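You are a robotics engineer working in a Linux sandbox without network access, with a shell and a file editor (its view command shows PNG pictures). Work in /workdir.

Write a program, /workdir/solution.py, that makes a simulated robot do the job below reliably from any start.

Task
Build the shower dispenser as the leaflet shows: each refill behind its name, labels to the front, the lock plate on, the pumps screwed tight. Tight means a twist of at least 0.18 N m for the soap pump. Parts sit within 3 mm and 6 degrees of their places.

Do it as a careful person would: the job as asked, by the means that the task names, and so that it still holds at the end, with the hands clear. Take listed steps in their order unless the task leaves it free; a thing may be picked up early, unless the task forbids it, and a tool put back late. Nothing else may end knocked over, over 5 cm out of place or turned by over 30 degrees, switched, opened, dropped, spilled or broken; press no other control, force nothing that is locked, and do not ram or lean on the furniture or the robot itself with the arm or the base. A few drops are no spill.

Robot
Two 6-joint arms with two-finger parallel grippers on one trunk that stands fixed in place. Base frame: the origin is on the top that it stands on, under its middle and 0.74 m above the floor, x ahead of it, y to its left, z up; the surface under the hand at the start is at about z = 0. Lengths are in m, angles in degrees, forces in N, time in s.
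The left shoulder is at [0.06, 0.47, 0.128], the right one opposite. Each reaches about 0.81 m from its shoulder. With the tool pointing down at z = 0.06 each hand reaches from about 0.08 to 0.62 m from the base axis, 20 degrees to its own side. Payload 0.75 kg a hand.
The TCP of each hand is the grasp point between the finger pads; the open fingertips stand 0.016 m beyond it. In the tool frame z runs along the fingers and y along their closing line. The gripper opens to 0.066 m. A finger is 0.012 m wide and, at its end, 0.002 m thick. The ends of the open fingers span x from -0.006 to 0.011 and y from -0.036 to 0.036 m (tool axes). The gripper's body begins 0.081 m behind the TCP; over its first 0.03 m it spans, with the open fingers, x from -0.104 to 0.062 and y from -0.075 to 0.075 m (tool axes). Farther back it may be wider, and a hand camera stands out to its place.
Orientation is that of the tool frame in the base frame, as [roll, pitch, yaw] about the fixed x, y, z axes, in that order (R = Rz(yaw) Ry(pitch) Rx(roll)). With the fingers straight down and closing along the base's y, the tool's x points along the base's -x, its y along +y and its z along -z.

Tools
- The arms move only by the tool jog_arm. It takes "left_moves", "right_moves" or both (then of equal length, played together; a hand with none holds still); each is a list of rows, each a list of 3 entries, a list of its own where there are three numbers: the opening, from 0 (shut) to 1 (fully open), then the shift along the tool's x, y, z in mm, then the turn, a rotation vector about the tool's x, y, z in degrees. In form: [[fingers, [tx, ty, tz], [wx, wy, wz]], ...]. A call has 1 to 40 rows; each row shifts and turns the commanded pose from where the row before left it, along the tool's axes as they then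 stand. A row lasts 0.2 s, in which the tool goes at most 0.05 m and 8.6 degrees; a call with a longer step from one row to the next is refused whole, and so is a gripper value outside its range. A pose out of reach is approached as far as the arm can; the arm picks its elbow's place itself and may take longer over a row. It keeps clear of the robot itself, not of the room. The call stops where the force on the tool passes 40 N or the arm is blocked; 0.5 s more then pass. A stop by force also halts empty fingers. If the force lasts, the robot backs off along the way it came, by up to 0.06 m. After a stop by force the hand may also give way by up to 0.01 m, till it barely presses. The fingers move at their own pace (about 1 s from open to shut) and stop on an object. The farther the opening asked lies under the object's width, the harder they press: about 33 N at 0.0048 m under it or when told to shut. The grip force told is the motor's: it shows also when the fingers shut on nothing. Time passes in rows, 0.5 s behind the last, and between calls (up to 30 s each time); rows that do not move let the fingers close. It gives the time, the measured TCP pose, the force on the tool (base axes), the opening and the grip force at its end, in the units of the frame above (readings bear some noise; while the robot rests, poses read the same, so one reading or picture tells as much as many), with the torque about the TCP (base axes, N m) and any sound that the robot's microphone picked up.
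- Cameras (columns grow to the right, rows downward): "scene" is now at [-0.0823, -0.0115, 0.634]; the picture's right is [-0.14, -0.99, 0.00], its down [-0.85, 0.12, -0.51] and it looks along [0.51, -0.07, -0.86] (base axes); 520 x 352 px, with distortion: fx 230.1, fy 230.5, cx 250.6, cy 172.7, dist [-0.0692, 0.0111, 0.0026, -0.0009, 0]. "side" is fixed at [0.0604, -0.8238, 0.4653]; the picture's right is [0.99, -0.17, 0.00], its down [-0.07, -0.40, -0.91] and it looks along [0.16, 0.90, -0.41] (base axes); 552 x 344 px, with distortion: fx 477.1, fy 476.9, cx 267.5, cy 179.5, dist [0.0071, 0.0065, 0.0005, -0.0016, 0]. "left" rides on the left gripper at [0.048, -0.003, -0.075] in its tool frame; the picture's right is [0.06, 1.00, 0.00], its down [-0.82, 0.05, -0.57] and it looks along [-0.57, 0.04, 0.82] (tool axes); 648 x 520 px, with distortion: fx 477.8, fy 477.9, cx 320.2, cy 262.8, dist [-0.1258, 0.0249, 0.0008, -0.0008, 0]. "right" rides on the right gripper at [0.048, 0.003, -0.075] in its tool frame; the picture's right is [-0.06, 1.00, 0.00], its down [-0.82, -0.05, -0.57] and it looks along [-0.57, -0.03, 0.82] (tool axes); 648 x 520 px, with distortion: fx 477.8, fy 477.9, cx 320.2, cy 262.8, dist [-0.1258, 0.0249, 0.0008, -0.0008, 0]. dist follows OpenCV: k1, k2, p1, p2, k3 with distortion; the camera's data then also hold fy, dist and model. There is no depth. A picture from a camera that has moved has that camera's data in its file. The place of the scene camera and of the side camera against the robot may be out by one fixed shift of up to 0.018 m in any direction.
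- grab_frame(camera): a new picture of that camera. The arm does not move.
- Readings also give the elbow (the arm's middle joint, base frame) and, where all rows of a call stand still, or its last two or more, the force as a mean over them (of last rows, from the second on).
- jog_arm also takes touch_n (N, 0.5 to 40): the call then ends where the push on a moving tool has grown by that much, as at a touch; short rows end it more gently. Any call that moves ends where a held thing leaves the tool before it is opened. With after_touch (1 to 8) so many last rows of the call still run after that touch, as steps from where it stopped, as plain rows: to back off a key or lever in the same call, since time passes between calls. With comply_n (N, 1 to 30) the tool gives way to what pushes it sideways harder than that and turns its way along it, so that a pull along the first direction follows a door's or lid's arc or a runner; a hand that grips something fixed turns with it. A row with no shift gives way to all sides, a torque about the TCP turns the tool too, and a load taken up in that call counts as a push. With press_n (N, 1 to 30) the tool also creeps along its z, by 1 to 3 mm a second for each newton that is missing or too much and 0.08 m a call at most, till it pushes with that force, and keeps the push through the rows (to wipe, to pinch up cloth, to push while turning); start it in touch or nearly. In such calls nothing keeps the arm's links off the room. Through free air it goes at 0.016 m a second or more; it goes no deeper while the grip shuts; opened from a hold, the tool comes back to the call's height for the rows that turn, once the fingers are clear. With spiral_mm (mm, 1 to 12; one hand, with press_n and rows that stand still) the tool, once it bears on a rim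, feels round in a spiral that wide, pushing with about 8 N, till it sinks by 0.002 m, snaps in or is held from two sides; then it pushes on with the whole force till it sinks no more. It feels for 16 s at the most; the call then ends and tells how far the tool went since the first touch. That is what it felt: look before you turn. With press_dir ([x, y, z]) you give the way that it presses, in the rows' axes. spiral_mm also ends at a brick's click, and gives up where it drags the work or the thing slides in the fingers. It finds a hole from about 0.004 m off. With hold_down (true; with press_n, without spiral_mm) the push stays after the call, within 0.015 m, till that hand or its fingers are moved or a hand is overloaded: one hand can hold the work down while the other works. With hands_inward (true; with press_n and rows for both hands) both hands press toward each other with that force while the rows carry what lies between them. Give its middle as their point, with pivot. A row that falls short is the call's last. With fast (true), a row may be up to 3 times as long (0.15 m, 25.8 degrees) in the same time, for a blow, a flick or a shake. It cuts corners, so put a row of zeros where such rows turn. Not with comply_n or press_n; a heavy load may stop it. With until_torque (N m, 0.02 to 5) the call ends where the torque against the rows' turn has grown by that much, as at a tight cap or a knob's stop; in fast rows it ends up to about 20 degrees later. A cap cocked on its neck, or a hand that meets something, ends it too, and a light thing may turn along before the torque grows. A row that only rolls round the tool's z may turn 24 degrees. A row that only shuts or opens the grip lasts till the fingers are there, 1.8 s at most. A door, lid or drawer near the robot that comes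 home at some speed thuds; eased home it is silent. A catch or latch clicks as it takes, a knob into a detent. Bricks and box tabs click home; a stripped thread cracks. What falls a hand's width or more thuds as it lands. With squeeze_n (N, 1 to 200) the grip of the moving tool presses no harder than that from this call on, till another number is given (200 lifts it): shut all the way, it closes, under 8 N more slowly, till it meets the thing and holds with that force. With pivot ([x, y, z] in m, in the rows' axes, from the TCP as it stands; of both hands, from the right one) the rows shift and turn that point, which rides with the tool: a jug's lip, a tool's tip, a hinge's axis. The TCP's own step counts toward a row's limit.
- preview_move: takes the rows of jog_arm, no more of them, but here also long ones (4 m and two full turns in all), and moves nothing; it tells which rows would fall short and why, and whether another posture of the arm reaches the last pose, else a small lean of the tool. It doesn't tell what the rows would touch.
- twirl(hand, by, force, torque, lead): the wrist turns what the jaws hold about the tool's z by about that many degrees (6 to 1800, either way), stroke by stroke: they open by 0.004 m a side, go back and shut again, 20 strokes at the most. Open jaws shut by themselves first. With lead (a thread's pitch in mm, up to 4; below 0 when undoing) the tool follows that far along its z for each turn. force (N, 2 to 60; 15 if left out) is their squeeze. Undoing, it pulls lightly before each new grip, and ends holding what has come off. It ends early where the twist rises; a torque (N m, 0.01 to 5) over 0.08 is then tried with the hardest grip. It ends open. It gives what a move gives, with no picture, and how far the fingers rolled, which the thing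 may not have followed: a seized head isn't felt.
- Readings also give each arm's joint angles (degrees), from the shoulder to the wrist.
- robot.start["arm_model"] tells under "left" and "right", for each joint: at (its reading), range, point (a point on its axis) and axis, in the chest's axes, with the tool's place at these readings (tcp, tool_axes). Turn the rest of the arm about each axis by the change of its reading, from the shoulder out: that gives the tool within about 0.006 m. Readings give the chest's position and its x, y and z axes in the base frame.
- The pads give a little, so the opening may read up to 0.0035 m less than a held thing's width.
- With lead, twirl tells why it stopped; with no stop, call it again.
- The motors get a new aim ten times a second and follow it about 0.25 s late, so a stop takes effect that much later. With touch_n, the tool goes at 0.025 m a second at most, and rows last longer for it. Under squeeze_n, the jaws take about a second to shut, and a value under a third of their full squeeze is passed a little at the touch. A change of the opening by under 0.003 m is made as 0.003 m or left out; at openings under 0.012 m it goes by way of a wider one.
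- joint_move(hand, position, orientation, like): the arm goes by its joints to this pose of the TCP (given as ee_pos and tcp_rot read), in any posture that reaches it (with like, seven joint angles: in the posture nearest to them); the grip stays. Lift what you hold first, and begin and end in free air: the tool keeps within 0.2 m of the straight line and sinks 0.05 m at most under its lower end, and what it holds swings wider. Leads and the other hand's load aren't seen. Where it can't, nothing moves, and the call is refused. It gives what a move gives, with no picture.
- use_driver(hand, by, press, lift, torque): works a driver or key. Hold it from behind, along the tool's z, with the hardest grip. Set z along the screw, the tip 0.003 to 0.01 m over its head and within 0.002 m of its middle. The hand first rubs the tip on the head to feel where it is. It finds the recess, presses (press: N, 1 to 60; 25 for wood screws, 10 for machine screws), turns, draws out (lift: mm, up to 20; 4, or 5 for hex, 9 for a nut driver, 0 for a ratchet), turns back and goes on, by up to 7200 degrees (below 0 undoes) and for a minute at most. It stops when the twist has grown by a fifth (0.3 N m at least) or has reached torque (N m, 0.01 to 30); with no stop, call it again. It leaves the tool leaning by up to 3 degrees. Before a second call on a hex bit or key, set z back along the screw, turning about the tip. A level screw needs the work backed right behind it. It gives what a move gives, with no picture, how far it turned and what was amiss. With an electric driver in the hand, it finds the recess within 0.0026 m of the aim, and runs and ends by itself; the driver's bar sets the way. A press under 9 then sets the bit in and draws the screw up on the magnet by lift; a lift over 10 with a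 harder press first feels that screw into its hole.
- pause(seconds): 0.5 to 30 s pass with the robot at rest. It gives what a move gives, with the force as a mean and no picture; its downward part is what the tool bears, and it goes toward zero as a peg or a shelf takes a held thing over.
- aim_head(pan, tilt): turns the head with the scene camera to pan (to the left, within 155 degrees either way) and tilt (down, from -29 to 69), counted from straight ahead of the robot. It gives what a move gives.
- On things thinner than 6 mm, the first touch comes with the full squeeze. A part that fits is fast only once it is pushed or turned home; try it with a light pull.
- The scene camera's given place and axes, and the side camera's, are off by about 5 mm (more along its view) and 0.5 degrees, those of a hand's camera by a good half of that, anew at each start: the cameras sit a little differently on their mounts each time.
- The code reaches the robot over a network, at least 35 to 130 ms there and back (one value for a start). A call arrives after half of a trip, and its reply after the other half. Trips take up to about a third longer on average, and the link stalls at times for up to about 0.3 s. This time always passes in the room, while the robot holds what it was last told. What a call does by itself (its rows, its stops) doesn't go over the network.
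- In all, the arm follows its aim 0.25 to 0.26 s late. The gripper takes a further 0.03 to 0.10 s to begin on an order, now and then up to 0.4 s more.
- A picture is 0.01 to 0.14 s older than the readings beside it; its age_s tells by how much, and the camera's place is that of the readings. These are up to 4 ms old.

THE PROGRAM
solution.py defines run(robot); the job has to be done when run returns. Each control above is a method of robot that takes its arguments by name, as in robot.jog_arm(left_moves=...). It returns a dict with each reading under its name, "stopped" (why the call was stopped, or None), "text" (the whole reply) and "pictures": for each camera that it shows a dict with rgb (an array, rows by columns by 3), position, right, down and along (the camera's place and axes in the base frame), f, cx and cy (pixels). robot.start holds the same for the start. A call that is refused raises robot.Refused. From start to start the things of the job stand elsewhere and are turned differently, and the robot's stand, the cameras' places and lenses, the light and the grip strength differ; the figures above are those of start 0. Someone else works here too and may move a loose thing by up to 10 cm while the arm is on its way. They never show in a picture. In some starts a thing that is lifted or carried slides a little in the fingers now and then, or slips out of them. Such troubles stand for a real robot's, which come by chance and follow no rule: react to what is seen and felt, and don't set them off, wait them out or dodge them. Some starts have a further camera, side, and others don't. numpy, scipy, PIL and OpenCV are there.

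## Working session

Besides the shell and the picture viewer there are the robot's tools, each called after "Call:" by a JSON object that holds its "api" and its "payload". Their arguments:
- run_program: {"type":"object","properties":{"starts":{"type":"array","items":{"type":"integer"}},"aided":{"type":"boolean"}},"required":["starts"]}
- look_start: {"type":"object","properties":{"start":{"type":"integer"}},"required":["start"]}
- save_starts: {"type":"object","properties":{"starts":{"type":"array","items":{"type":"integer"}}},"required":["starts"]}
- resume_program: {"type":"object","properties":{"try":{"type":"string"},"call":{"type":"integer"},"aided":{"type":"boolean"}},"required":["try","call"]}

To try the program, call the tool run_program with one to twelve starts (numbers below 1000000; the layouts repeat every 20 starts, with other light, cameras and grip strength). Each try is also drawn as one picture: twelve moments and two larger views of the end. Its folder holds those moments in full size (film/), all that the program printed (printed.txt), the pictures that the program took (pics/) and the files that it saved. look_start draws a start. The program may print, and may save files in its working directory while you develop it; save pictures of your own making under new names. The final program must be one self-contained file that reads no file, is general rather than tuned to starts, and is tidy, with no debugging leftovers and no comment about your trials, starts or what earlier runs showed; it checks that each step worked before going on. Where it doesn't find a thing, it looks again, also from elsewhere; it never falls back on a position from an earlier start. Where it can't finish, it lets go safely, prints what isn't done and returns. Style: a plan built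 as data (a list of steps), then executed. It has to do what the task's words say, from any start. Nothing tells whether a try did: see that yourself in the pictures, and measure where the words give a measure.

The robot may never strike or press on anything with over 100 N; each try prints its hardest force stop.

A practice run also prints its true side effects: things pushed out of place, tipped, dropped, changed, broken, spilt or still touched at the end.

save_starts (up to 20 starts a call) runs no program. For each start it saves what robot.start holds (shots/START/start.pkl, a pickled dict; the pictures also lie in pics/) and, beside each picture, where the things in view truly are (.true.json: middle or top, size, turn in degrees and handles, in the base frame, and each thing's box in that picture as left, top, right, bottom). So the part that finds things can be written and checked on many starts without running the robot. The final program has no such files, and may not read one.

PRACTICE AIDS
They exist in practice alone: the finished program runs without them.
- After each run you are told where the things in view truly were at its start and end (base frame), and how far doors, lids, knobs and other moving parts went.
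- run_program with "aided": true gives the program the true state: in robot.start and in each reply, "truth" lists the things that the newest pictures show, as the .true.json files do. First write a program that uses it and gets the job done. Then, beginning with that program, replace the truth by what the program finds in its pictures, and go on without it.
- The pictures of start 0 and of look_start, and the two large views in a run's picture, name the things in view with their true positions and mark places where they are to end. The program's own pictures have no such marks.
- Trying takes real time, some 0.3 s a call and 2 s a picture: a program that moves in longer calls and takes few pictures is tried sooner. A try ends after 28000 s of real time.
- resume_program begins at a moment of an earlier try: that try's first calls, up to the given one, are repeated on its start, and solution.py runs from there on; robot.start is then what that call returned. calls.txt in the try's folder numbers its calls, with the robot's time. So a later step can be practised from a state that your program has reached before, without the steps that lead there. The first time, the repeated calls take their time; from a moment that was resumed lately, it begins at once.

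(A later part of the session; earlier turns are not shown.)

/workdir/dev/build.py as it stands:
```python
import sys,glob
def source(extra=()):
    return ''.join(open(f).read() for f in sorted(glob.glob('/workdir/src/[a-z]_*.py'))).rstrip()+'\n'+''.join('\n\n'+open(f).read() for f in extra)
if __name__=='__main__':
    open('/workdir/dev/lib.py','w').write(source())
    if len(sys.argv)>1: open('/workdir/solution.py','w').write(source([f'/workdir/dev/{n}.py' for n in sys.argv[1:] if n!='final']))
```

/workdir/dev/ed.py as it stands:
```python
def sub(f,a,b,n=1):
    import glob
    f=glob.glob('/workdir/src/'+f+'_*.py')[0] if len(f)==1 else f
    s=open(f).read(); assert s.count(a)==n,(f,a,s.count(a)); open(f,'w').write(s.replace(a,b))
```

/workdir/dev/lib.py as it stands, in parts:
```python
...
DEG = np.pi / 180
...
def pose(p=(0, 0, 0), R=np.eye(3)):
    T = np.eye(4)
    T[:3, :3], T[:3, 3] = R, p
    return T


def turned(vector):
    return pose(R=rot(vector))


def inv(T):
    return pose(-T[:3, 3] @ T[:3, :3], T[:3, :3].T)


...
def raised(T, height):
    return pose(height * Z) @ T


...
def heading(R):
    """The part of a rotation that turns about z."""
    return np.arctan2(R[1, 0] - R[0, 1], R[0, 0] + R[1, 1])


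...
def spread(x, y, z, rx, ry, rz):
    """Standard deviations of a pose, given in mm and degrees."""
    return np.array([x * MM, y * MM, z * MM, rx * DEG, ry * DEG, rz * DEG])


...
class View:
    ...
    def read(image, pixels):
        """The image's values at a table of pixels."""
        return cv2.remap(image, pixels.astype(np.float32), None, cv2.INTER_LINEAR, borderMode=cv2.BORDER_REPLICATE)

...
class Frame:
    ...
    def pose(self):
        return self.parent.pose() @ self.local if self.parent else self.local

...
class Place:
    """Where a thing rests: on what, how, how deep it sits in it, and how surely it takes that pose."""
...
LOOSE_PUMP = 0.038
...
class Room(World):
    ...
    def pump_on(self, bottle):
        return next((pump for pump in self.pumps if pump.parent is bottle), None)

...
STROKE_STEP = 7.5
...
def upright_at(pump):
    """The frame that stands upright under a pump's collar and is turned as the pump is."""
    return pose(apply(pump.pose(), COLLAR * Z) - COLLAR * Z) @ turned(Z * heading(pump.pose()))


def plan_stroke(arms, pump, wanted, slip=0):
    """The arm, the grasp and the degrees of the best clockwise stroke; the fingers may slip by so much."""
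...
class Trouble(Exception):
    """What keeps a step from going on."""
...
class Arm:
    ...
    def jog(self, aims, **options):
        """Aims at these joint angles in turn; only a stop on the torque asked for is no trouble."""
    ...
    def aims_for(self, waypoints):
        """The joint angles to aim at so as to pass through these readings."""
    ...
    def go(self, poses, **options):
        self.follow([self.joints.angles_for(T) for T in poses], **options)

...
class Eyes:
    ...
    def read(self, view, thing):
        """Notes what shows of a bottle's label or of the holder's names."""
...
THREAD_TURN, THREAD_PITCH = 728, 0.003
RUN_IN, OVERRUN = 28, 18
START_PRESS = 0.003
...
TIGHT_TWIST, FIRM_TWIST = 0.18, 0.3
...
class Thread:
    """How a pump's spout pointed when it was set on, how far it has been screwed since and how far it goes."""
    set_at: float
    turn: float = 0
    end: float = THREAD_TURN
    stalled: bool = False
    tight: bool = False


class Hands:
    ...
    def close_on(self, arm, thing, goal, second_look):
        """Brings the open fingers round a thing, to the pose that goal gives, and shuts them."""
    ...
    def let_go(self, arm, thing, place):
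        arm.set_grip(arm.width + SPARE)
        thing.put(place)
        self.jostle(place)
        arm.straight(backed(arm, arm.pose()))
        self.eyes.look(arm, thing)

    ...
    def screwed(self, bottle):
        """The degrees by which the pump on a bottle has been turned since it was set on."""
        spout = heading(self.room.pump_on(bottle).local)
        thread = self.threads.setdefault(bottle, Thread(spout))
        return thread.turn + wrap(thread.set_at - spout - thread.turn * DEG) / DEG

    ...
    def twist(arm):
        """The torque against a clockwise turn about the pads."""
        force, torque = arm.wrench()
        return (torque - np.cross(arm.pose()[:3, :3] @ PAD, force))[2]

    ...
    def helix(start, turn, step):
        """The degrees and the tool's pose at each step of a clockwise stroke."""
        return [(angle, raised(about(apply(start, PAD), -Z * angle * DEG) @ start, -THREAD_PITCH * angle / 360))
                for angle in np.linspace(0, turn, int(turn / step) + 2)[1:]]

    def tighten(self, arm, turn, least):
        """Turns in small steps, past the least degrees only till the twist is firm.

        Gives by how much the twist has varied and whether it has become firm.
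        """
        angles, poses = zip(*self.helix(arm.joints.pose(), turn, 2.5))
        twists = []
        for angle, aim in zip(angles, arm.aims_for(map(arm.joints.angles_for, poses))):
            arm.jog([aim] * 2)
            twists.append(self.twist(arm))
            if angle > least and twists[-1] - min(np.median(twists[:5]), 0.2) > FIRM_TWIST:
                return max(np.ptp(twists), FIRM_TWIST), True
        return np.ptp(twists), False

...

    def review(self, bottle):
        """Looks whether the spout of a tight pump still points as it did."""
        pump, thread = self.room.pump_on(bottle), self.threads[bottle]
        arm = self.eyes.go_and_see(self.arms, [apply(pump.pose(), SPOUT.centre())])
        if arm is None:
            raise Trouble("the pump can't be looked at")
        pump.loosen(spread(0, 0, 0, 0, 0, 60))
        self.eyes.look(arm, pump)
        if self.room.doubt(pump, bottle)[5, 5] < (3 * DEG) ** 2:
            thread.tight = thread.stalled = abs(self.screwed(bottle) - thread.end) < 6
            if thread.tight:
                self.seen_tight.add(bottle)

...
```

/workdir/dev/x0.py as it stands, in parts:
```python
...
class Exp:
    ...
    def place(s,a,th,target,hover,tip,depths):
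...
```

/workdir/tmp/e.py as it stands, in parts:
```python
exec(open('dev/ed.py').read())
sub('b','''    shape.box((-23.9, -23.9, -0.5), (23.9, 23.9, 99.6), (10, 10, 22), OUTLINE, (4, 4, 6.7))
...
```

```bash
cd /workdir && cat > /tmp/e1.py <<'EOF'
exec(open('dev/ed.py').read())
sub('i','''    """How a pump's spout pointed when it was set on, how far it has been screwed since and how far it goes."""
    set_at: float
    turn: float = 0
    end: float = THREAD_TURN
    stalled: bool = False
    tight: bool = False
''','''    """A pump's heading when it was set on, the degrees screwed since and to its end, and its twist on the way."""
    set_at: float
    turn: float = 0
    end: float = THREAD_TURN
    drag: float = 0.2
    tight: bool = False
''')
s=open('src/i_hands.py').read()
a=s.index('    def tighten('); b=s.index('    def review(')
s=s[:a]+'''    def tighten(self, arm, thread, turn, least):
        """Turns in small steps, past the least degrees only till the twist is firm or has been up for a while.

        Gives by how much the twist has grown at most, and whether it is firm at the end.
        """
        angles, poses = zip(*self.helix(arm.joints.pose(), turn, 2.5))
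        twists = []
        for angle, aim in zip(angles, arm.aims_for(map(arm.joints.angles_for, poses))):
            arm.jog([aim] * 2)
            twists.append(self.twist(arm))
            drag = min(np.percentile(twists, 25), thread.drag)
            firm = twists[-1] - drag > FIRM_TWIST
            if angle > least and (firm or max(twists[:-4], default=0) - drag > TIGHT_TWIST):
                break
        thread.drag = drag
        return max(twists) - drag, firm

    def screw(self, bottle):
        """One stroke on a bottle's pump: a long one, or near the thread's end a slow one that tightens.

        The pump is tight if it stops where its end was expected, under a firm twist or as the fingers slip on it.
        """
        pump, before = self.room.pump_on(bottle), self.screwed(bottle)
        thread, left = self.threads[bottle], self.threads[bottle].end - before
        last = left < RUN_IN + 15
        ahead = max(left, 0) if left > -8 else 70
        wanted = ahead + OVERRUN if last else left - RUN_IN
        stroke = plan_stroke(self.arms, pump, wanted, OVERRUN + 10 if last else 0)
        if stroke is None:
            raise Trouble("the pump can't be reached")
        arm, grasp, turn = stroke
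        self.seen_tight.clear()
        self.close_on(arm, pump, lambda: upright_at(pump) @ grasp, second_look=False)
        start, rise, firm = arm.joints.pose(), 0, False
        if last:
            rise, firm = self.tighten(arm, thread, turn, max(left - 5, 12))
        else:
            pressed = raised(start, -START_PRESS if before < 30 else 0)
            arm.go([pressed] + [T for _, T in self.helix(pressed, turn, STROKE_STEP)], free=False, until_torque=0.3)
        rolled = (15 - heading(arm.joints.pose() @ inv(start)) / DEG) % 360 - 15
        followed = np.clip(ahead, rolled - OVERRUN, rolled) if last else rolled
        thread.turn = before + followed
        sunk = min(thread.turn, THREAD_TURN) / 360 * THREAD_PITCH
        local = pose((LOOSE_PUMP - sunk) * Z) @ turned(Z * (heading(pump.local) - followed * DEG))
        self.let_go(arm, pump, Place(bottle, local, spread(1, 1, 2, 1.5, 1.5, 10), pump.place.depth))
        after = self.screwed(bottle)
        thread.tight = abs(after - thread.end) < 6 and (firm or (rise > TIGHT_TWIST and abs(left) < 4))
        stalled = firm or after - before < min(20, turn / 2)
        thread.end = after if stalled else max(thread.end, THREAD_TURN)

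'''+s[b:]
s=s.replace("thread.tight = thread.stalled = abs(","thread.tight = abs(")
open('src/i_hands.py','w').write(s)
EOF
python /tmp/e1.py && grep -n stalled src/* dev/*.py | grep -v lib.py | grep -v old/; cat dev/loose.py dev/drop.py dev/sm.py dev/dbg.py
```

```text
src/i_hands.py:245:        stalled = firm or after - before < min(20, turn / 2)
src/i_hands.py:246:        thread.end = after if stalled else max(thread.end, THREAD_TURN)
# practice only: turns a tight pump back before the review, and hides that from the room
_rp=Job.review_pumps; _once=[]
def _loosen(s):
    if not _once:
        _once.append(1); rng=np.random.default_rng(len(_R.log)); b=s.room.bottles[rng.integers(3)]; by=rng.choice([12,25,38,38,70,130])
        pump=s.room.pump_on(b); keep=pump.local.copy()
        arm,grasp,turn=plan_stroke(s.arms,pump,by,0) or (None,)*3
        P=pump.local.copy(); pump.local=P@turned(Z*by*DEG); st=plan_stroke(s.arms,pump,by,0); pump.local=P
        if st:
            arm,grasp,turn=st; grasp=turned(Z*(by-turn)*DEG)@grasp
            s.hands.close_on(arm,pump,lambda:upright_at(pump)@grasp,False)
            start=arm.joints.pose()
            arm.go([raised(about(apply(start,PAD),Z*a*DEG)@start,THREAD_PITCH*a/360) for a in np.linspace(0,turn,int(turn/5)+2)[1:]],free=False)
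            arm.set_grip(arm.width+SPARE); arm.straight(backed(arm,arm.pose()))
            print(_n(),'LOOSENED',b.name,turn)
    return _rp(s)
Job.review_pumps=_loosen
# practice only: lets each kind of thing fall once or twice at a random moment of its carrying
import os,zlib
_follow=Arm.follow; _plan={}; _rng=None
DROPS={'bottle':1,'plate':1,'pump':1}
def _dropping(s,waypoints,free=True,**o):
    global _rng
    if _rng is None: _rng=np.random.default_rng(zlib.crc32(str(s.robot.start['left_ee_pos']).encode())+SEED)
    th=s.load()
    if th is not None and DROPS.get(th.kind):
        if th not in _plan: _plan[th]=[_rng.integers(1,9) if (th.kind=='plate' or _rng.random()<.5 or sum(t.kind==th.kind for t in _plan)==2) else -1]
        _plan[th][0]-=1
        if _plan[th][0]==0:
            DROPS[th.kind]-=1
            _follow(s,list(waypoints)[:_rng.integers(1,len(waypoints)+1)],free,**o)
            print(_n(),'DROP',th.name,'at',th.pose()[:3,3]/MM)
            s.robot.jog_arm(**{s.side+'_moves':[[1,[0,0,0],[0,0,0]]]*3})
            s.robot.pause(seconds=1.5)
            try: s.jog([s.aim]*3)
            finally:
                r=s.robot.grab_frame(camera='scene')
                print(_n(),'LANDED',s.opening,[(t['name'],t['centre'],t['yaw'],t['tilt']) for t in r.get('truth',[]) if NAMES.get(th.kind,th.name) in t['name']])
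            return True
    return _follow(s,waypoints,free,**o)
Arm.follow=_dropping
SEED=1
# compact summary of spy logs: python dev/sm.py 019 [v]
import sys,glob,re
for d in sorted(glob.glob('/workdir/runs/'+sys.argv[1]+'*')):
    print('==',d.split('/')[-1]); out=[]; low=[]
    for l in open(d+'/spy.txt'):
        l=l.rstrip(); n=l.split()[0] if l.strip() else ''
        if '  see' in l:
            for m in re.finditer(r'\*(\S+) +(-?\d\.\d\d)',l):
                if float(m[2])<.47: low.append(f'{n}{m[1]}{m[2]}')
        elif 'STEP' in l:
            if len(sys.argv)>2 and not 'see the' in l: out.append('\n'+n+' '+l.split('STEP')[1].strip()[:24]+':')
        elif ' pick ' in l: w=l.split(); out.append(f'{"" if len(sys.argv)>2 else chr(10)+n+" "}{w[2][:4]}-{w[-3][0]}{w[-1]}')
        elif ' set_down ' in l: out.append('>'+l.split(' on ')[1][:4])
        elif ' lowered ' in l: out.append('%.0f'%float(l.split('[')[1].split()[2]))
        elif ' stroke ' in l:
            m=re.search(r"\['(.).*now (\S+) guess (\S+).*tight (\S+) (\[.*\])",l); t=eval(m[5])
            out.append(f'{m[1]}{m[2]}'+(f'({min(t):.2f}..{t[-1]:.2f},max{max(t):.2f})' if t else '')+'T'*(m[4]=='True'))
        elif ' vague ' in l: out.append('v'+l.split()[-1][:3])
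        elif l.endswith('peek'): out.append('P')
        elif 'detect' in l:
            if int(n[1:])>12: out.append('D:'+l.split('detect')[1].split('(')[0].strip())
        elif any(k in l for k in ('picked','lower from','  set [',' signs')): pass
        else: out.append('!'+l.strip()[:110]+'!')
    print(' '.join(out)); print('low:',' '.join(low))
import pickle,time,traceback
np.set_printoptions(precision=2,suppress=True,linewidth=200)
OFF={'dispenser holder':(0,0,.07),'shampoo refill':(0,0,.06),'conditioner refill':(0,0,.06),'body wash refill':(0,0,.06),'lock plate':(0,0,.003),'soap pump':(0,-.0065,.058),'pump stand':(0,0,.037)}
def tpose(t):
    R=rot(Z*DEG*t['yaw']); return pose(np.array(t['centre'])-R@OFF[t['name']],R)
def md(d): return np.r_[d[:3]/MM,d[3:]/DEG]
class Logged:
    def __init__(s,robot): s.r=robot; s.start=robot.start; s.Refused=robot.Refused; s.log=[('start',{},robot.start)]; s.truth=robot.start.get('truth')
    def __getattr__(s,name):
        def f(**k):
            o=getattr(s.r,name)(**k); s.log.append((name,k,o))
            if name=='grab_frame' and 'truth' in o: s.truth=o['truth']
            if o.get('stopped'): print('  #',len(s.log)-1,name,'STOP',o['stopped'])
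            for l in o.get('text','').split('\n'):
                if 'sound' in l.lower() or 'heard' in l.lower(): print('  #',len(s.log)-1,l)
            return o
        return f
    def save(s,pics=True):
        for n,k,o in s.log:
            for p in o.get('pictures',{}).values(): p['rgb']=np.asarray(p['rgb'],np.uint8) if pics and 'rgb' in p else None
        pickle.dump(s.log,open('log.pkl','wb'))
def draw(view,world,scale=1.5):
    im=(255*view.light[...,::-1]**(.6/2.2)).astype(np.uint8)
    im=cv2.resize(im,None,fx=scale,fy=scale,interpolation=cv2.INTER_CUBIC)
    for t in world.things():
        if not len(t.shape.table): continue
        e=view.outline(t.shape,world.relation(t,view.camera)[0],world.screens(view,t))
        for u in e['pixels']: cv2.circle(im,tuple(np.round(((u+.5)*scale-.5)*8).astype(int)),8,(0,0,255),-1,cv2.LINE_AA,3)
    return im
```

```bash
cd /workdir && cat src/a_base.py src/d_world.py
```

```text
import contextlib
import copy
import functools
import itertools
from dataclasses import dataclass

import cv2
import numpy as np

# ---------------------------------------------------------------- geometry

X, Y, Z = np.eye(3)
MM = 0.001
DEG = np.pi / 180


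def unit(v):
    v = np.asarray(v, float)
    return v / np.maximum(np.linalg.norm(v, axis=-1, keepdims=True), 1e-12)


def dot(a, b):
    return np.einsum("...i,...i", a, b)


def wrap(angle):
    return (angle + np.pi) % (2 * np.pi) - np.pi


def rot(vector):
    """Rotation matrix of a rotation vector."""
    return cv2.Rodrigues(np.array(vector, float))[0]


def rotvec(R):
    skew = np.array([R[2, 1] - R[1, 2], R[0, 2] - R[2, 0], R[1, 0] - R[0, 1]]) / 2
    if np.trace(R) > 0:
        return unit(skew) * np.arctan2(np.linalg.norm(skew), (np.trace(R) - 1) / 2)
    return cv2.Rodrigues(np.ascontiguousarray(R))[0].ravel()


def pose(p=(0, 0, 0), R=np.eye(3)):
    T = np.eye(4)
    T[:3, :3], T[:3, 3] = R, p
    return T


def turned(vector):
    return pose(R=rot(vector))


def inv(T):
    return pose(-T[:3, 3] @ T[:3, :3], T[:3, :3].T)


def apply(T, points):
    return np.asarray(points) @ T[:3, :3].T + T[:3, 3]


def exp(d):
    """Pose of a shift and a rotation vector."""
    return pose(d[:3], rot(d[3:]))


def log(T):
    return np.r_[T[:3, 3], rotvec(T[:3, :3])]


def adjoint(T):
    """Takes a small motion from the frame T to the frame that T is given in."""
    A = np.zeros((6, 6))
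    A[:3, :3] = A[3:, 3:] = T[:3, :3]
    A[:3, 3:] = np.cross(T[:3, 3], T[:3, :3].T).T
    return A


def raised(T, height):
    return pose(height * Z) @ T


def about(point, vector):
    """The motion that turns by a rotation vector about a point."""
    return pose(point) @ turned(vector) @ pose(-point)


def heading(R):
    """The part of a rotation that turns about z."""
    return np.arctan2(R[1, 0] - R[0, 1], R[0, 0] + R[1, 1])


def angle_between(a, b):
    return np.arccos(np.clip(dot(a, b), -1, 1))


def apart(A, B):
    """The distance and the angle between two poses."""
    way = log(inv(A) @ B)
    return np.linalg.norm(way[:3]), np.linalg.norm(way[3:])


def cheapest(entries, count=None):
    """Entries that begin with a cost, in its order."""
    return sorted(entries, key=lambda entry: entry[0])[:count]


def spread(x, y, z, rx, ry, rz):
    """Standard deviations of a pose, given in mm and degrees."""
    return np.array([x * MM, y * MM, z * MM, rx * DEG, ry * DEG, rz * DEG])


# ---------------------------------------------------------------- arm kinematics

DOWN = turned(np.pi * Y)
UPPER_ARM = np.array([0.0595, 0, 0.300])
FOREARM = 0.300
WRIST_TO_TCP = 0.1997
JOINT_RANGE = DEG * np.array([[-170, 170], [-100, 66], [25, 165], [-165, 165], [15, 121], [-169, 169]])
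JOINT_STOPS = JOINT_RANGE + DEG * np.array([[-2, 2], [-2, 2], [-6, 2], [-2, 2], [-2, 2], [-2, 2]])
SHOULDER = {"left": np.array([0.06, 0.47, 0.128]), "right": np.array([0.06, -0.47, 0.128])}


def chain(side, q):
    """The tool's pose, the joints' axes and a point on each axis."""
    R, axes = np.eye(3), []
    turns = []
    for axis, angle in zip((Z, Y, Y, Z, Y, Z), q):
        axes.append(R @ axis)
        R = R @ rot(axis * angle)
        turns.append(R)
    shoulder = SHOULDER[side]
    elbow = shoulder + turns[1] @ UPPER_ARM
    wrist = elbow + FOREARM * turns[2][:, 2]
    points = [shoulder, shoulder, elbow, wrist, wrist, wrist]
    return pose(wrist + WRIST_TO_TCP * R[:, 2], R), np.array(axes), np.array(points)


def forward(side, q):
    return chain(side, q)[0]


def inverse(side, T):
    """Joint angles, elbow up; the elbow comes out straight where T is out of reach."""
    wrist = T[:3, 3] - WRIST_TO_TCP * T[:3, 2] - SHOULDER[side]
    upper, crank = np.linalg.norm(UPPER_ARM), np.arctan2(UPPER_ARM[0], UPPER_ARM[2])
    bend = np.arccos(np.clip((wrist @ wrist - upper ** 2 - FOREARM ** 2) / (2 * upper * FOREARM), -1, 1))
    waist = np.arctan2(wrist[1], wrist[0])
    lift = (np.arctan2(np.hypot(*wrist[:2]), wrist[2]) - crank
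            - np.arctan2(FOREARM * np.sin(bend), upper + FOREARM * np.cos(bend)))
    M = (rot(Z * waist) @ rot(Y * (lift + bend + crank))).T @ T[:3, :3]
    return np.array([waist, lift, bend + crank, np.arctan2(M[1, 2], M[0, 2]),
                     np.arccos(np.clip(M[2, 2], -1, 1)), np.arctan2(M[2, 1], -M[2, 0])])


def room_in_joints(q, limits=JOINT_RANGE):
    """How far the joints are from their limits; below 0 beyond them."""
    return min((q - limits[:, 0]).min(), (limits[:, 1] - q).min())


# ---------------------------------------------------------------- what is known of the room

PLAY = spread(0.4, 0.4, 0.4, 0.1, 0.1, 0.06)
EXACT = np.full(6, 1e-6)
PAD = np.array([0.002, 0, 0.008])
HOVER = 0.014


class Frame:
    """An uncertain pose relative to a parent frame (the table if there is none)."""

    def __init__(self, world, parent, local, sigma):
        self.world, self.prior = world, (local, sigma)
        self.index = world.enrol(self)
        self.seat(parent, local, sigma)

    def seat(self, parent, local, sigma):
        """Gives the frame a new place, unrelated to what was known of it."""
        self.parent, self.local = parent, local
        self.world.covariance[self.index, :] = self.world.covariance[:, self.index] = 0
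        self.loosen(sigma)

    def reset(self):
        self.seat(self.parent, *self.prior)

    def loosen(self, sigma):
        self.world.covariance[self.index, self.index] += np.diag(sigma ** 2)

    def pose(self):
        return self.parent.pose() @ self.local if self.parent else self.local

    def own_motion(self):
        return adjoint(self.pose())

    def jacobian(self):
        """How the frame moves with each unknown of the world."""
        J = self.parent.jacobian() if self.parent else np.zeros((6, len(self.world.covariance)))
        J[:, self.index] = self.own_motion()
        return J

    def correct(self, change):
        self.local = self.local @ exp(change)

    def root(self):
        return self.parent.root() if self.parent else self

    def rides_on(self, frame):
        return self is frame or (self.parent is not None and self.parent.rides_on(frame))


class Joints(Frame):
    """The end of an arm; its unknowns are the offsets of the joints' readings."""

    def __init__(self, world, side):
        self.side, self.offsets, self.angles = side, np.zeros(6), np.zeros(6)
        foot = Frame(world, None, pose(SHOULDER[side]), spread(5, 5, 3, 0.4, 0.4, 0.1))
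        super().__init__(world, foot, np.eye(4), DEG * np.array([0.7, 0.6, 0.6, 2.5, 2.5, 2.5]))

    def reset(self):
        super().reset()
        self.offsets = np.zeros(6)

    def footing(self):
        return self.parent.pose() @ pose(-SHOULDER[self.side])

    def pose_at(self, angles):
        return self.footing() @ forward(self.side, angles + self.offsets)

    def pose(self):
        return self.pose_at(self.angles)

    def angles_for(self, T):
        """The readings at which the tool truly has the pose T."""
        return inverse(self.side, inv(self.footing()) @ T) - self.offsets

    def own_motion(self):
        _, axes, points = chain(self.side, self.angles + self.offsets)
        return adjoint(self.footing()) @ np.c_[np.cross(points, axes), axes].T

    def correct(self, change):
        self.offsets = self.offsets + change


@dataclass(eq=False)
class Place:
    """Where a thing rests: on what, how, how deep it sits in it, and how surely it takes that pose."""
    parent: Frame | None
    local: np.ndarray
    sigma: np.ndarray
    depth: float = 0
    cost: float = 0

    def pose(self):
        return self.parent.pose() @ self.local if self.parent else self.local

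    def hover(self):
        return raised(self.pose(), self.depth + HOVER)


class Thing(Frame):
    """A thing in the room."""

    def __init__(self, world, name, kind, shape):
        self.name, self.kind, self.shape = name, kind, shape
        self.place, self.strayed = None, False
        super().__init__(world, None, np.eye(4), EXACT)

    def put(self, place):
        self.place = place
        self.seat(place.parent, place.local, place.sigma)

    def lose(self):
        self.local, self.place, self.parent = self.pose(), None, None
        self.strayed = self.kind in CARRIED_BALLS

    def reset(self):
        if self.kind not in ("fixture", "wall") and not self.parent:
            self.place = None

    def held(self):
        return self.parent is not None and not isinstance(self.parent, Thing)

    def play(self, sigma):
        """The covariance of doubts along the table's axes; in a hand, along the tool's and about the pads."""
        return doubt_from(inv(self.local) @ pose(PAD), sigma) if self.held() else level_doubt(self.pose(), sigma)

    def loosen(self, sigma):
        self.world.covariance[self.index, self.index] += self.play(sigma)

    def slides(self):
        """Motions by which a held thing may have slid between the pads."""
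        down = -unit(self.parent.pose()[2, :3] * (1, 0, 1))
        return [log(inv(self.local) @ pose(slide * MM * down) @ about(PAD, Y * turn * DEG) @ self.local)
                for slide in range(-9, 19, 3) for turn in range(-8, 9, 4)]

    def middle(self):
        return apply(self.pose(), self.shape.centre())


def doubt_from(T, sigma):
    """The covariance of doubts along the axes of T, in the frame that T is given in."""
    return adjoint(T) * sigma ** 2 @ adjoint(T).T


def level_doubt(T, sigma):
    """The covariance, in the frame T, of doubts along the table's axes."""
    return doubt_from(pose(R=T[:3, :3].T), sigma)


class World:
    """A Kalman filter over the errors of arms and cameras and the poses of the things."""

    def __init__(self):
        self.frames, self.covariance = [], np.zeros((0, 0))

    def enrol(self, frame):
        self.frames.append(frame)
        self.covariance = np.pad(self.covariance, (0, 6))
        return slice(len(self.covariance) - 6, len(self.covariance))

    def state(self):
        return self.covariance.copy(), [vars(frame).copy() for frame in self.frames]

    def restore(self, state):
        self.covariance = state[0].copy()
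        for frame, values in zip(self.frames, state[1]):
            vars(frame).update(values)

    def things(self):
        return [frame for frame in self.frames if isinstance(frame, Thing) and frame.place]

    @staticmethod
    def relation(frame, camera):
        """The frame's pose as the camera sees it, and how that changes with the unknowns."""
        T = frame.pose()
        return inv(camera.pose()) @ T, adjoint(inv(T)) @ (frame.jacobian() - camera.jacobian())

    def doubt(self, frame, camera):
        J = self.relation(frame, camera)[1]
        return J @ self.covariance @ J.T + FLATNESS

    def vagueness(self, place, thing):
        """How unsure it is where a place is, as seen from a thing: the largest level deviation."""
        A = adjoint(inv(place.local))[:2]
        return np.sqrt(np.linalg.eigvalsh(A @ self.doubt(place.parent, thing) @ A.T)[-1])

    def screens(self, view, thing, T=None):
        """The other things, each with the way from the camera's frame to its own, were the thing at T."""
        eye = view.camera.pose()
        moved = eye if T is None else thing.pose() @ inv(T) @ eye
        return [(other.shape, inv(other.pose()) @ (moved if other.rides_on(thing) else eye))
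                for other in self.things() if other is not thing and other.kind != "wall"]

    def fit(self, view, thing, extra=np.zeros(6), guesses=()):
        return view.fit(thing.shape, self.relation(thing, view.camera)[0],
                        self.doubt(thing, view.camera) + thing.play(extra), self.screens(view, thing), guesses)

    def learn(self, frame, camera, fit):
        """Takes a fit of the frame's shape into the filter."""
        H, done = fit["information"], np.zeros(len(self.covariance))
        for _ in range(3):
            T, J = self.relation(frame, camera)
            cross = self.covariance @ J.T
            gain = cross @ np.linalg.inv(np.eye(6) + H @ (J @ cross + FLATNESS))
            change = gain @ (fit["slope"] + H @ (log(inv(T) @ fit["pose"]) + J @ done)) - done
            for other in self.frames:
                other.correct(change[other.index])
            done += change
        self.covariance -= gain @ H @ cross.T
        self.covariance = (self.covariance + self.covariance.T) / 2
```

```bash
cd /workdir && export OMP_NUM_THREADS=1 OPENBLAS_NUM_THREADS=1 && python dev/build.py dbg spy && cp solution.py dev/old/028.py && python -c "import ast;ast.parse(open('solution.py').read())"
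```

```text
(no output)
```

Call:
{"api": "run_program", "payload": {"starts": [10,16,140,143,145,151,154,157,158,159], "aided": true}}

```text
start 10: the program ran to its end; ended at 1061 s after 641 calls; force stops 0; side effects: none; picture: runs/028_start10/film.png
truly, at the start (base frame, m): dispenser holder middle [0.327, -0.021, 0.07], turned -109.0 degrees; shampoo refill middle [0.368, 0.225, 0.06], turned -108.0 degrees; conditioner refill middle [0.233, 0.294, 0.06], turned 41.0 degrees; body wash refill middle [0.287, 0.192, 0.06], turned -88.0 degrees; lock plate middle [0.158, -0.001, 0.019], turned -84.0 degrees; soap pump middle [0.267, -0.307, 0.07], turned 27.0 degrees; soap pump middle [0.324, -0.278, 0.07], turned 27.0 degrees; soap pump middle [0.383, -0.248, 0.07], turned 27.0 degrees; pump stand middle [0.321, -0.27, 0.037], turned -63.0 degrees; plate rest middle [0.158, -0.001, 0.008], turned -84.0 degrees; leaflet middle [0.591, -0.025, 0.133], turned -83.0 degrees
truly, at the end (base frame, m): dispenser holder middle [0.327, -0.021, 0.07], turned -109.0 degrees; shampoo refill middle [0.353, 0.054, 0.074], turned -110.0 degrees; conditioner refill middle [0.327, -0.022, 0.074], turned -111.0 degrees; body wash refill middle [0.301, -0.097, 0.074], turned -111.0 degrees; lock plate middle [0.327, -0.021, 0.117], turned 71.0 degrees; soap pump middle [0.347, 0.056, 0.104], turned -109.0 degrees; soap pump middle [0.321, -0.019, 0.104], turned -109.0 degrees; soap pump middle [0.294, -0.095, 0.104], turned -109.0 degrees; pump stand middle [0.321, -0.27, 0.037], turned -63.0 degrees
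The dispenser is built. END calls 642 cpu 163

start 16: the program ran to its end; ended at 891 s after 542 calls; force stops 0; side effects: none; picture: runs/028_start16/film.png
truly, at the start (base frame, m): dispenser holder middle [0.308, -0.041, 0.07], turned 94.0 degrees; shampoo refill middle [0.354, 0.152, 0.06], turned 0.0 degrees; conditioner refill middle [0.243, 0.344, 0.06], turned 26.0 degrees; body wash refill middle [0.266, 0.195, 0.06], turned -72.0 degrees; lock plate middle [0.17, -0.054, 0.019], turned -103.0 degrees; soap pump middle [0.135, -0.32, 0.07], turned 15.0 degrees; soap pump middle [0.197, -0.304, 0.07], turned 15.0 degrees; soap pump middle [0.261, -0.287, 0.07], turned 15.0 degrees; pump stand middle [0.196, -0.296, 0.037], turned -75.0 degrees; leaflet middle [0.578, -0.009, 0.133], turned -87.0 degrees; plate rest middle [0.17, -0.054, 0.008], turned -103.0 degrees
truly, at the end (base frame, m): dispenser holder middle [0.308, -0.041, 0.07], turned 94.0 degrees; shampoo refill middle [0.313, -0.121, 0.074], turned 92.0 degrees; conditioner refill middle [0.308, -0.041, 0.074], turned 92.0 degrees; body wash refill middle [0.303, 0.039, 0.074], turned 92.0 degrees; lock plate middle [0.307, -0.041, 0.117], turned -86.0 degrees; soap pump middle [0.319, -0.12, 0.104], turned 93.0 degrees; soap pump middle [0.314, -0.04, 0.104], turned 94.0 degrees; soap pump middle [0.309, 0.039, 0.104], turned 94.0 degrees; pump stand middle [0.195, -0.298, 0.037], turned -76.0 degrees
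The dispenser is built. END calls 543 cpu 127

start 140: the program ran to its end; ended at 864 s after 523 calls; force stops 0; side effects: none; picture: runs/028_start140/film.png
truly, at the start (base frame, m): dispenser holder middle [0.342, -0.083, 0.07], turned 81.0 degrees; shampoo refill middle [0.343, 0.152, 0.06], turned 67.0 degrees; conditioner refill middle [0.23, 0.263, 0.06], turned 62.0 degrees; body wash refill middle [0.16, 0.169, 0.06], turned -78.0 degrees; lock plate middle [0.171, -0.106, 0.019], turned -107.0 degrees; soap pump middle [0.144, -0.335, 0.07], turned -9.0 degrees; soap pump middle [0.207, -0.346, 0.07], turned -9.0 degrees; soap pump middle [0.273, -0.356, 0.07], turned -9.0 degrees; leaflet middle [0.539, -0.061, 0.133], turned -87.0 degrees; pump stand middle [0.21, -0.338, 0.037], turned -99.0 degrees; plate rest middle [0.171, -0.106, 0.008], turned -107.0 degrees
truly, at the end (base frame, m): dispenser holder middle [0.342, -0.082, 0.07], turned 81.0 degrees; shampoo refill middle [0.33, -0.161, 0.074], turned 79.0 degrees; conditioner refill middle [0.342, -0.083, 0.074], turned 79.0 degrees; body wash refill middle [0.355, -0.004, 0.074], turned 79.0 degrees; lock plate middle [0.342, -0.082, 0.117], turned -99.0 degrees; soap pump middle [0.336, -0.163, 0.104], turned 81.0 degrees; soap pump middle [0.349, -0.084, 0.104], turned 80.0 degrees; soap pump middle [0.361, -0.004, 0.104], turned 83.0 degrees; pump stand middle [0.209, -0.34, 0.037], turned -99.0 degrees; plate rest middle [0.171, -0.106, 0.008], turned -107.0 degrees; leaflet middle [0.539, -0.061, 0.133], turned -87.0 degrees
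The dispenser is built. END calls 524 cpu 118

start 143: the program ran to its end; ended at 934 s after 599 calls; force stops 0; side effects: none; picture: runs/028_start143/film.png
truly, at the start (base frame, m): dispenser holder middle [0.385, -0.108, 0.07], turned -85.0 degrees; shampoo refill middle [0.338, 0.151, 0.06], turned 82.0 degrees; conditioner refill middle [0.239, 0.338, 0.06], turned 25.0 degrees; body wash refill middle [0.249, 0.128, 0.06], turned -58.0 degrees; lock plate middle [0.198, -0.072, 0.019], turned -62.0 degrees; soap pump middle [0.191, -0.347, 0.07], turned 7.0 degrees; soap pump middle [0.255, -0.34, 0.07], turned 7.0 degrees; soap pump middle [0.321, -0.332, 0.07], turned 7.0 degrees; pump stand middle [0.255, -0.331, 0.037], turned -83.0 degrees; plate rest middle [0.198, -0.072, 0.008], turned -62.0 degrees; leaflet middle [0.573, -0.096, 0.133], turned -84.0 degrees
truly, at the end (base frame, m): dispenser holder middle [0.385, -0.103, 0.07], turned -85.0 degrees; shampoo refill middle [0.377, -0.024, 0.074], turned -86.0 degrees; conditioner refill middle [0.385, -0.103, 0.074], turned -86.0 degrees; body wash refill middle [0.392, -0.183, 0.074], turned -86.0 degrees; lock plate middle [0.385, -0.103, 0.117], turned 96.0 degrees; soap pump middle [0.385, -0.184, 0.104], turned -84.0 degrees; soap pump middle [0.378, -0.104, 0.104], turned -85.0 degrees; soap pump middle [0.37, -0.024, 0.104], turned -84.0 degrees; pump stand middle [0.254, -0.332, 0.037], turned -83.0 degrees; leaflet middle [0.573, -0.096, 0.133], turned -84.0 degrees; plate rest middle [0.198, -0.072, 0.008], turned -62.0 degrees
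The dispenser is built. END calls 600 cpu 132

start 145: the program ran to its end; ended at 912 s after 539 calls; force stops 0; side effects: none; picture: runs/028_start145/film.png
truly, at the start (base frame, m): dispenser holder middle [0.24, 0.003, 0.07], turned 72.0 degrees; shampoo refill middle [0.216, 0.25, 0.06], turned 0.0 degrees; conditioner refill middle [0.215, 0.331, 0.06], turned -75.0 degrees; body wash refill middle [0.014, 0.17, 0.06], turned -100.0 degrees; lock plate middle [0.101, 0.018, 0.019], turned -93.0 degrees; soap pump middle [0.08, -0.233, 0.07], turned 6.0 degrees; soap pump middle [0.143, -0.226, 0.07], turned 6.0 degrees; soap pump middle [0.209, -0.219, 0.07], turned 6.0 degrees; leaflet middle [0.467, 0.048, 0.133], turned -93.0 degrees; pump stand middle [0.143, -0.218, 0.037], turned -84.0 degrees; plate rest middle [0.101, 0.018, 0.008], turned -93.0 degrees
truly, at the end (base frame, m): dispenser holder middle [0.266, 0.075, 0.07], turned 71.0 degrees; shampoo refill middle [0.24, -0.001, 0.074], turned 70.0 degrees; conditioner refill middle [0.266, 0.075, 0.074], turned 70.0 degrees; body wash refill middle [0.292, 0.15, 0.074], turned 69.0 degrees; lock plate middle [0.266, 0.074, 0.117], turned -109.0 degrees; soap pump middle [0.298, 0.148, 0.104], turned 71.0 degrees; soap pump middle [0.273, 0.073, 0.104], turned 74.0 degrees; soap pump middle [0.246, -0.005, 0.104], turned 55.0 degrees; pump stand middle [0.143, -0.219, 0.037], turned -84.0 degrees; leaflet middle [0.467, 0.048, 0.133], turned -93.0 degrees
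The dispenser is built. END calls 540 cpu 125

start 151: the program ran to its end; ended at 981 s after 591 calls; force stops 0; side effects: none; picture: runs/028_start151/film.png
truly, at the start (base frame, m): dispenser holder middle [0.358, -0.05, 0.07], turned -90.0 degrees; shampoo refill middle [0.396, 0.265, 0.06], turned 11.0 degrees; conditioner refill middle [0.439, 0.371, 0.06], turned 145.0 degrees; body wash refill middle [0.232, 0.204, 0.06], turned -62.0 degrees; lock plate middle [0.211, -0.011, 0.019], turned -71.0 degrees; soap pump middle [0.282, -0.34, 0.07], turned 16.0 degrees; soap pump middle [0.344, -0.322, 0.07], turned 16.0 degrees; soap pump middle [0.407, -0.304, 0.07], turned 16.0 degrees; pump stand middle [0.342, -0.314, 0.037], turned -74.0 degrees; plate rest middle [0.211, -0.011, 0.008], turned -71.0 degrees; leaflet middle [0.61, 0.01, 0.133], turned -79.0 degrees
truly, at the end (base frame, m): dispenser holder middle [0.358, -0.05, 0.07], turned -90.0 degrees; shampoo refill middle [0.358, 0.03, 0.074], turned -92.0 degrees; conditioner refill middle [0.358, -0.05, 0.074], turned -92.0 degrees; body wash refill middle [0.358, -0.13, 0.074], turned -92.0 degrees; lock plate middle [0.359, -0.05, 0.117], turned 90.0 degrees; soap pump middle [0.351, -0.13, 0.104], turned -90.0 degrees; soap pump middle [0.352, -0.048, 0.104], turned -109.0 degrees; soap pump middle [0.351, 0.032, 0.104], turned -107.0 degrees; pump stand middle [0.342, -0.314, 0.037], turned -74.0 degrees
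The dispenser is built. END calls 592 cpu 135

start 154: the program ran to its end; ended at 992 s after 614 calls; force stops 0; side effects: none; picture: runs/028_start154/film.png
truly, at the start (base frame, m): dispenser holder middle [0.378, -0.083, 0.07], turned -82.0 degrees; shampoo refill middle [0.388, 0.13, 0.06], turned -101.0 degrees; conditioner refill middle [0.256, 0.245, 0.06], turned -98.0 degrees; body wash refill middle [0.297, 0.143, 0.06], turned -66.0 degrees; lock plate middle [0.195, -0.073, 0.019], turned -72.0 degrees; soap pump middle [0.296, -0.356, 0.07], turned 22.0 degrees; soap pump middle [0.356, -0.332, 0.07], turned 22.0 degrees; soap pump middle [0.417, -0.306, 0.07], turned 22.0 degrees; pump stand middle [0.353, -0.324, 0.037], turned -68.0 degrees; plate rest middle [0.195, -0.073, 0.008], turned -72.0 degrees; leaflet middle [0.618, -0.073, 0.133], turned -101.0 degrees
truly, at the end (base frame, m): dispenser holder middle [0.378, -0.083, 0.07], turned -82.0 degrees; shampoo refill middle [0.368, -0.004, 0.074], turned -84.0 degrees; conditioner refill middle [0.378, -0.083, 0.074], turned -84.0 degrees; body wash refill middle [0.389, -0.162, 0.074], turned -84.0 degrees; lock plate middle [0.379, -0.083, 0.117], turned -82.0 degrees; soap pump middle [0.383, -0.163, 0.104], turned -84.0 degrees; soap pump middle [0.372, -0.084, 0.104], turned -84.0 degrees; soap pump middle [0.361, -0.003, 0.104], turned -98.0 degrees; pump stand middle [0.351, -0.325, 0.037], turned -68.0 degrees; plate rest middle [0.195, -0.073, 0.008], turned -72.0 degrees
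The dispenser is built. END calls 615 cpu 133

start 157: the program ran to its end; ended at 858 s after 504 calls; force stops 0; side effects: none; picture: runs/028_start157/film.png
truly, at the start (base frame, m): dispenser holder middle [0.299, -0.07, 0.07], turned 92.0 degrees; shampoo refill middle [0.412, 0.08, 0.06], turned -82.0 degrees; conditioner refill middle [0.438, 0.279, 0.06], turned 4.0 degrees; body wash refill middle [0.227, 0.145, 0.06], turned 127.0 degrees; lock plate middle [0.168, -0.086, 0.019], turned -100.0 degrees; soap pump middle [0.187, -0.344, 0.07], turned -18.0 degrees; soap pump middle [0.248, -0.364, 0.07], turned -18.0 degrees; soap pump middle [0.311, -0.384, 0.07], turned -18.0 degrees; pump stand middle [0.251, -0.356, 0.037], turned -108.0 degrees; plate rest middle [0.168, -0.086, 0.008], turned -100.0 degrees; leaflet middle [0.544, -0.192, 0.133], turned -82.0 degrees
truly, at the end (base frame, m): dispenser holder middle [0.299, -0.07, 0.07], turned 92.0 degrees; shampoo refill middle [0.302, -0.15, 0.074], turned 90.0 degrees; conditioner refill middle [0.299, -0.07, 0.074], turned 90.0 degrees; body wash refill middle [0.296, 0.01, 0.074], turned 90.0 degrees; lock plate middle [0.299, -0.07, 0.117], turned -88.0 degrees; soap pump middle [0.303, 0.011, 0.104], turned 92.0 degrees; soap pump middle [0.309, -0.149, 0.104], turned 92.0 degrees; soap pump middle [0.306, -0.069, 0.104], turned 92.0 degrees; pump stand middle [0.25, -0.357, 0.037], turned -108.0 degrees; leaflet middle [0.544, -0.192, 0.133], turned -82.0 degrees; plate rest middle [0.168, -0.085, 0.008], turned -100.0 degrees
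The dispenser is built. END calls 505 cpu 120

start 158: the program ran to its end; ended at 859 s after 530 calls; force stops 0; side effects: none; picture: runs/028_start158/film.png
truly, at the start (base frame, m): dispenser holder middle [0.328, -0.028, 0.07], turned -68.0 degrees; shampoo refill middle [0.387, 0.24, 0.06], turned 124.0 degrees; conditioner refill middle [0.213, 0.327, 0.06], turned -110.0 degrees; body wash refill middle [0.185, 0.188, 0.06], turned -15.0 degrees; lock plate middle [0.156, -0.048, 0.019], turned -73.0 degrees; soap pump middle [0.23, -0.312, 0.07], turned 18.0 degrees; soap pump middle [0.291, -0.293, 0.07], turned 18.0 degrees; soap pump middle [0.354, -0.273, 0.07], turned 18.0 degrees; pump stand middle [0.29, -0.285, 0.037], turned -72.0 degrees; leaflet middle [0.569, 0.042, 0.133], turned -93.0 degrees; plate rest middle [0.156, -0.048, 0.008], turned -73.0 degrees
truly, at the end (base frame, m): dispenser holder middle [0.328, -0.028, 0.07], turned -68.0 degrees; shampoo refill middle [0.298, 0.046, 0.074], turned -69.0 degrees; conditioner refill middle [0.328, -0.028, 0.074], turned -70.0 degrees; body wash refill middle [0.358, -0.102, 0.074], turned -70.0 degrees; lock plate middle [0.328, -0.028, 0.117], turned -68.0 degrees; soap pump middle [0.322, -0.03, 0.104], turned -67.0 degrees; soap pump middle [0.352, -0.104, 0.104], turned -68.0 degrees; soap pump middle [0.291, 0.044, 0.104], turned -67.0 degrees; pump stand middle [0.289, -0.286, 0.037], turned -72.0 degrees
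The dispenser is built. END calls 531 cpu 120

start 159: the program ran to its end; ended at 942 s after 563 calls; force stops 0; side effects: none; picture: runs/028_start159/film.png
truly, at the start (base frame, m): dispenser holder middle [0.376, -0.005, 0.07], turned 89.0 degrees; shampoo refill middle [0.368, 0.204, 0.06], turned 169.0 degrees; conditioner refill middle [0.32, 0.368, 0.06], turned -126.0 degrees; body wash refill middle [0.187, 0.263, 0.06], turned -72.0 degrees; lock plate middle [0.264, 0.005, 0.019], turned -83.0 degrees; soap pump middle [0.269, -0.262, 0.07], turned 10.0 degrees; soap pump middle [0.333, -0.25, 0.07], turned 10.0 degrees; soap pump middle [0.398, -0.239, 0.07], turned 10.0 degrees; pump stand middle [0.332, -0.242, 0.037], turned -80.0 degrees; plate rest middle [0.264, 0.005, 0.008], turned -83.0 degrees; leaflet middle [0.608, 0.002, 0.133], turned -91.0 degrees
truly, at the end (base frame, m): dispenser holder middle [0.373, -0.003, 0.07], turned 88.0 degrees; shampoo refill middle [0.371, -0.083, 0.074], turned 87.0 degrees; conditioner refill middle [0.373, -0.003, 0.074], turned 87.0 degrees; body wash refill middle [0.375, 0.077, 0.074], turned 87.0 degrees; lock plate middle [0.373, -0.003, 0.117], turned 89.0 degrees; soap pump middle [0.381, 0.075, 0.104], turned 70.0 degrees; soap pump middle [0.38, -0.003, 0.104], turned 90.0 degrees; soap pump middle [0.377, -0.083, 0.104], turned 89.0 degrees; pump stand middle [0.331, -0.244, 0.037], turned -80.0 degrees
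The dispenser is built. END calls 564 cpu 123
```

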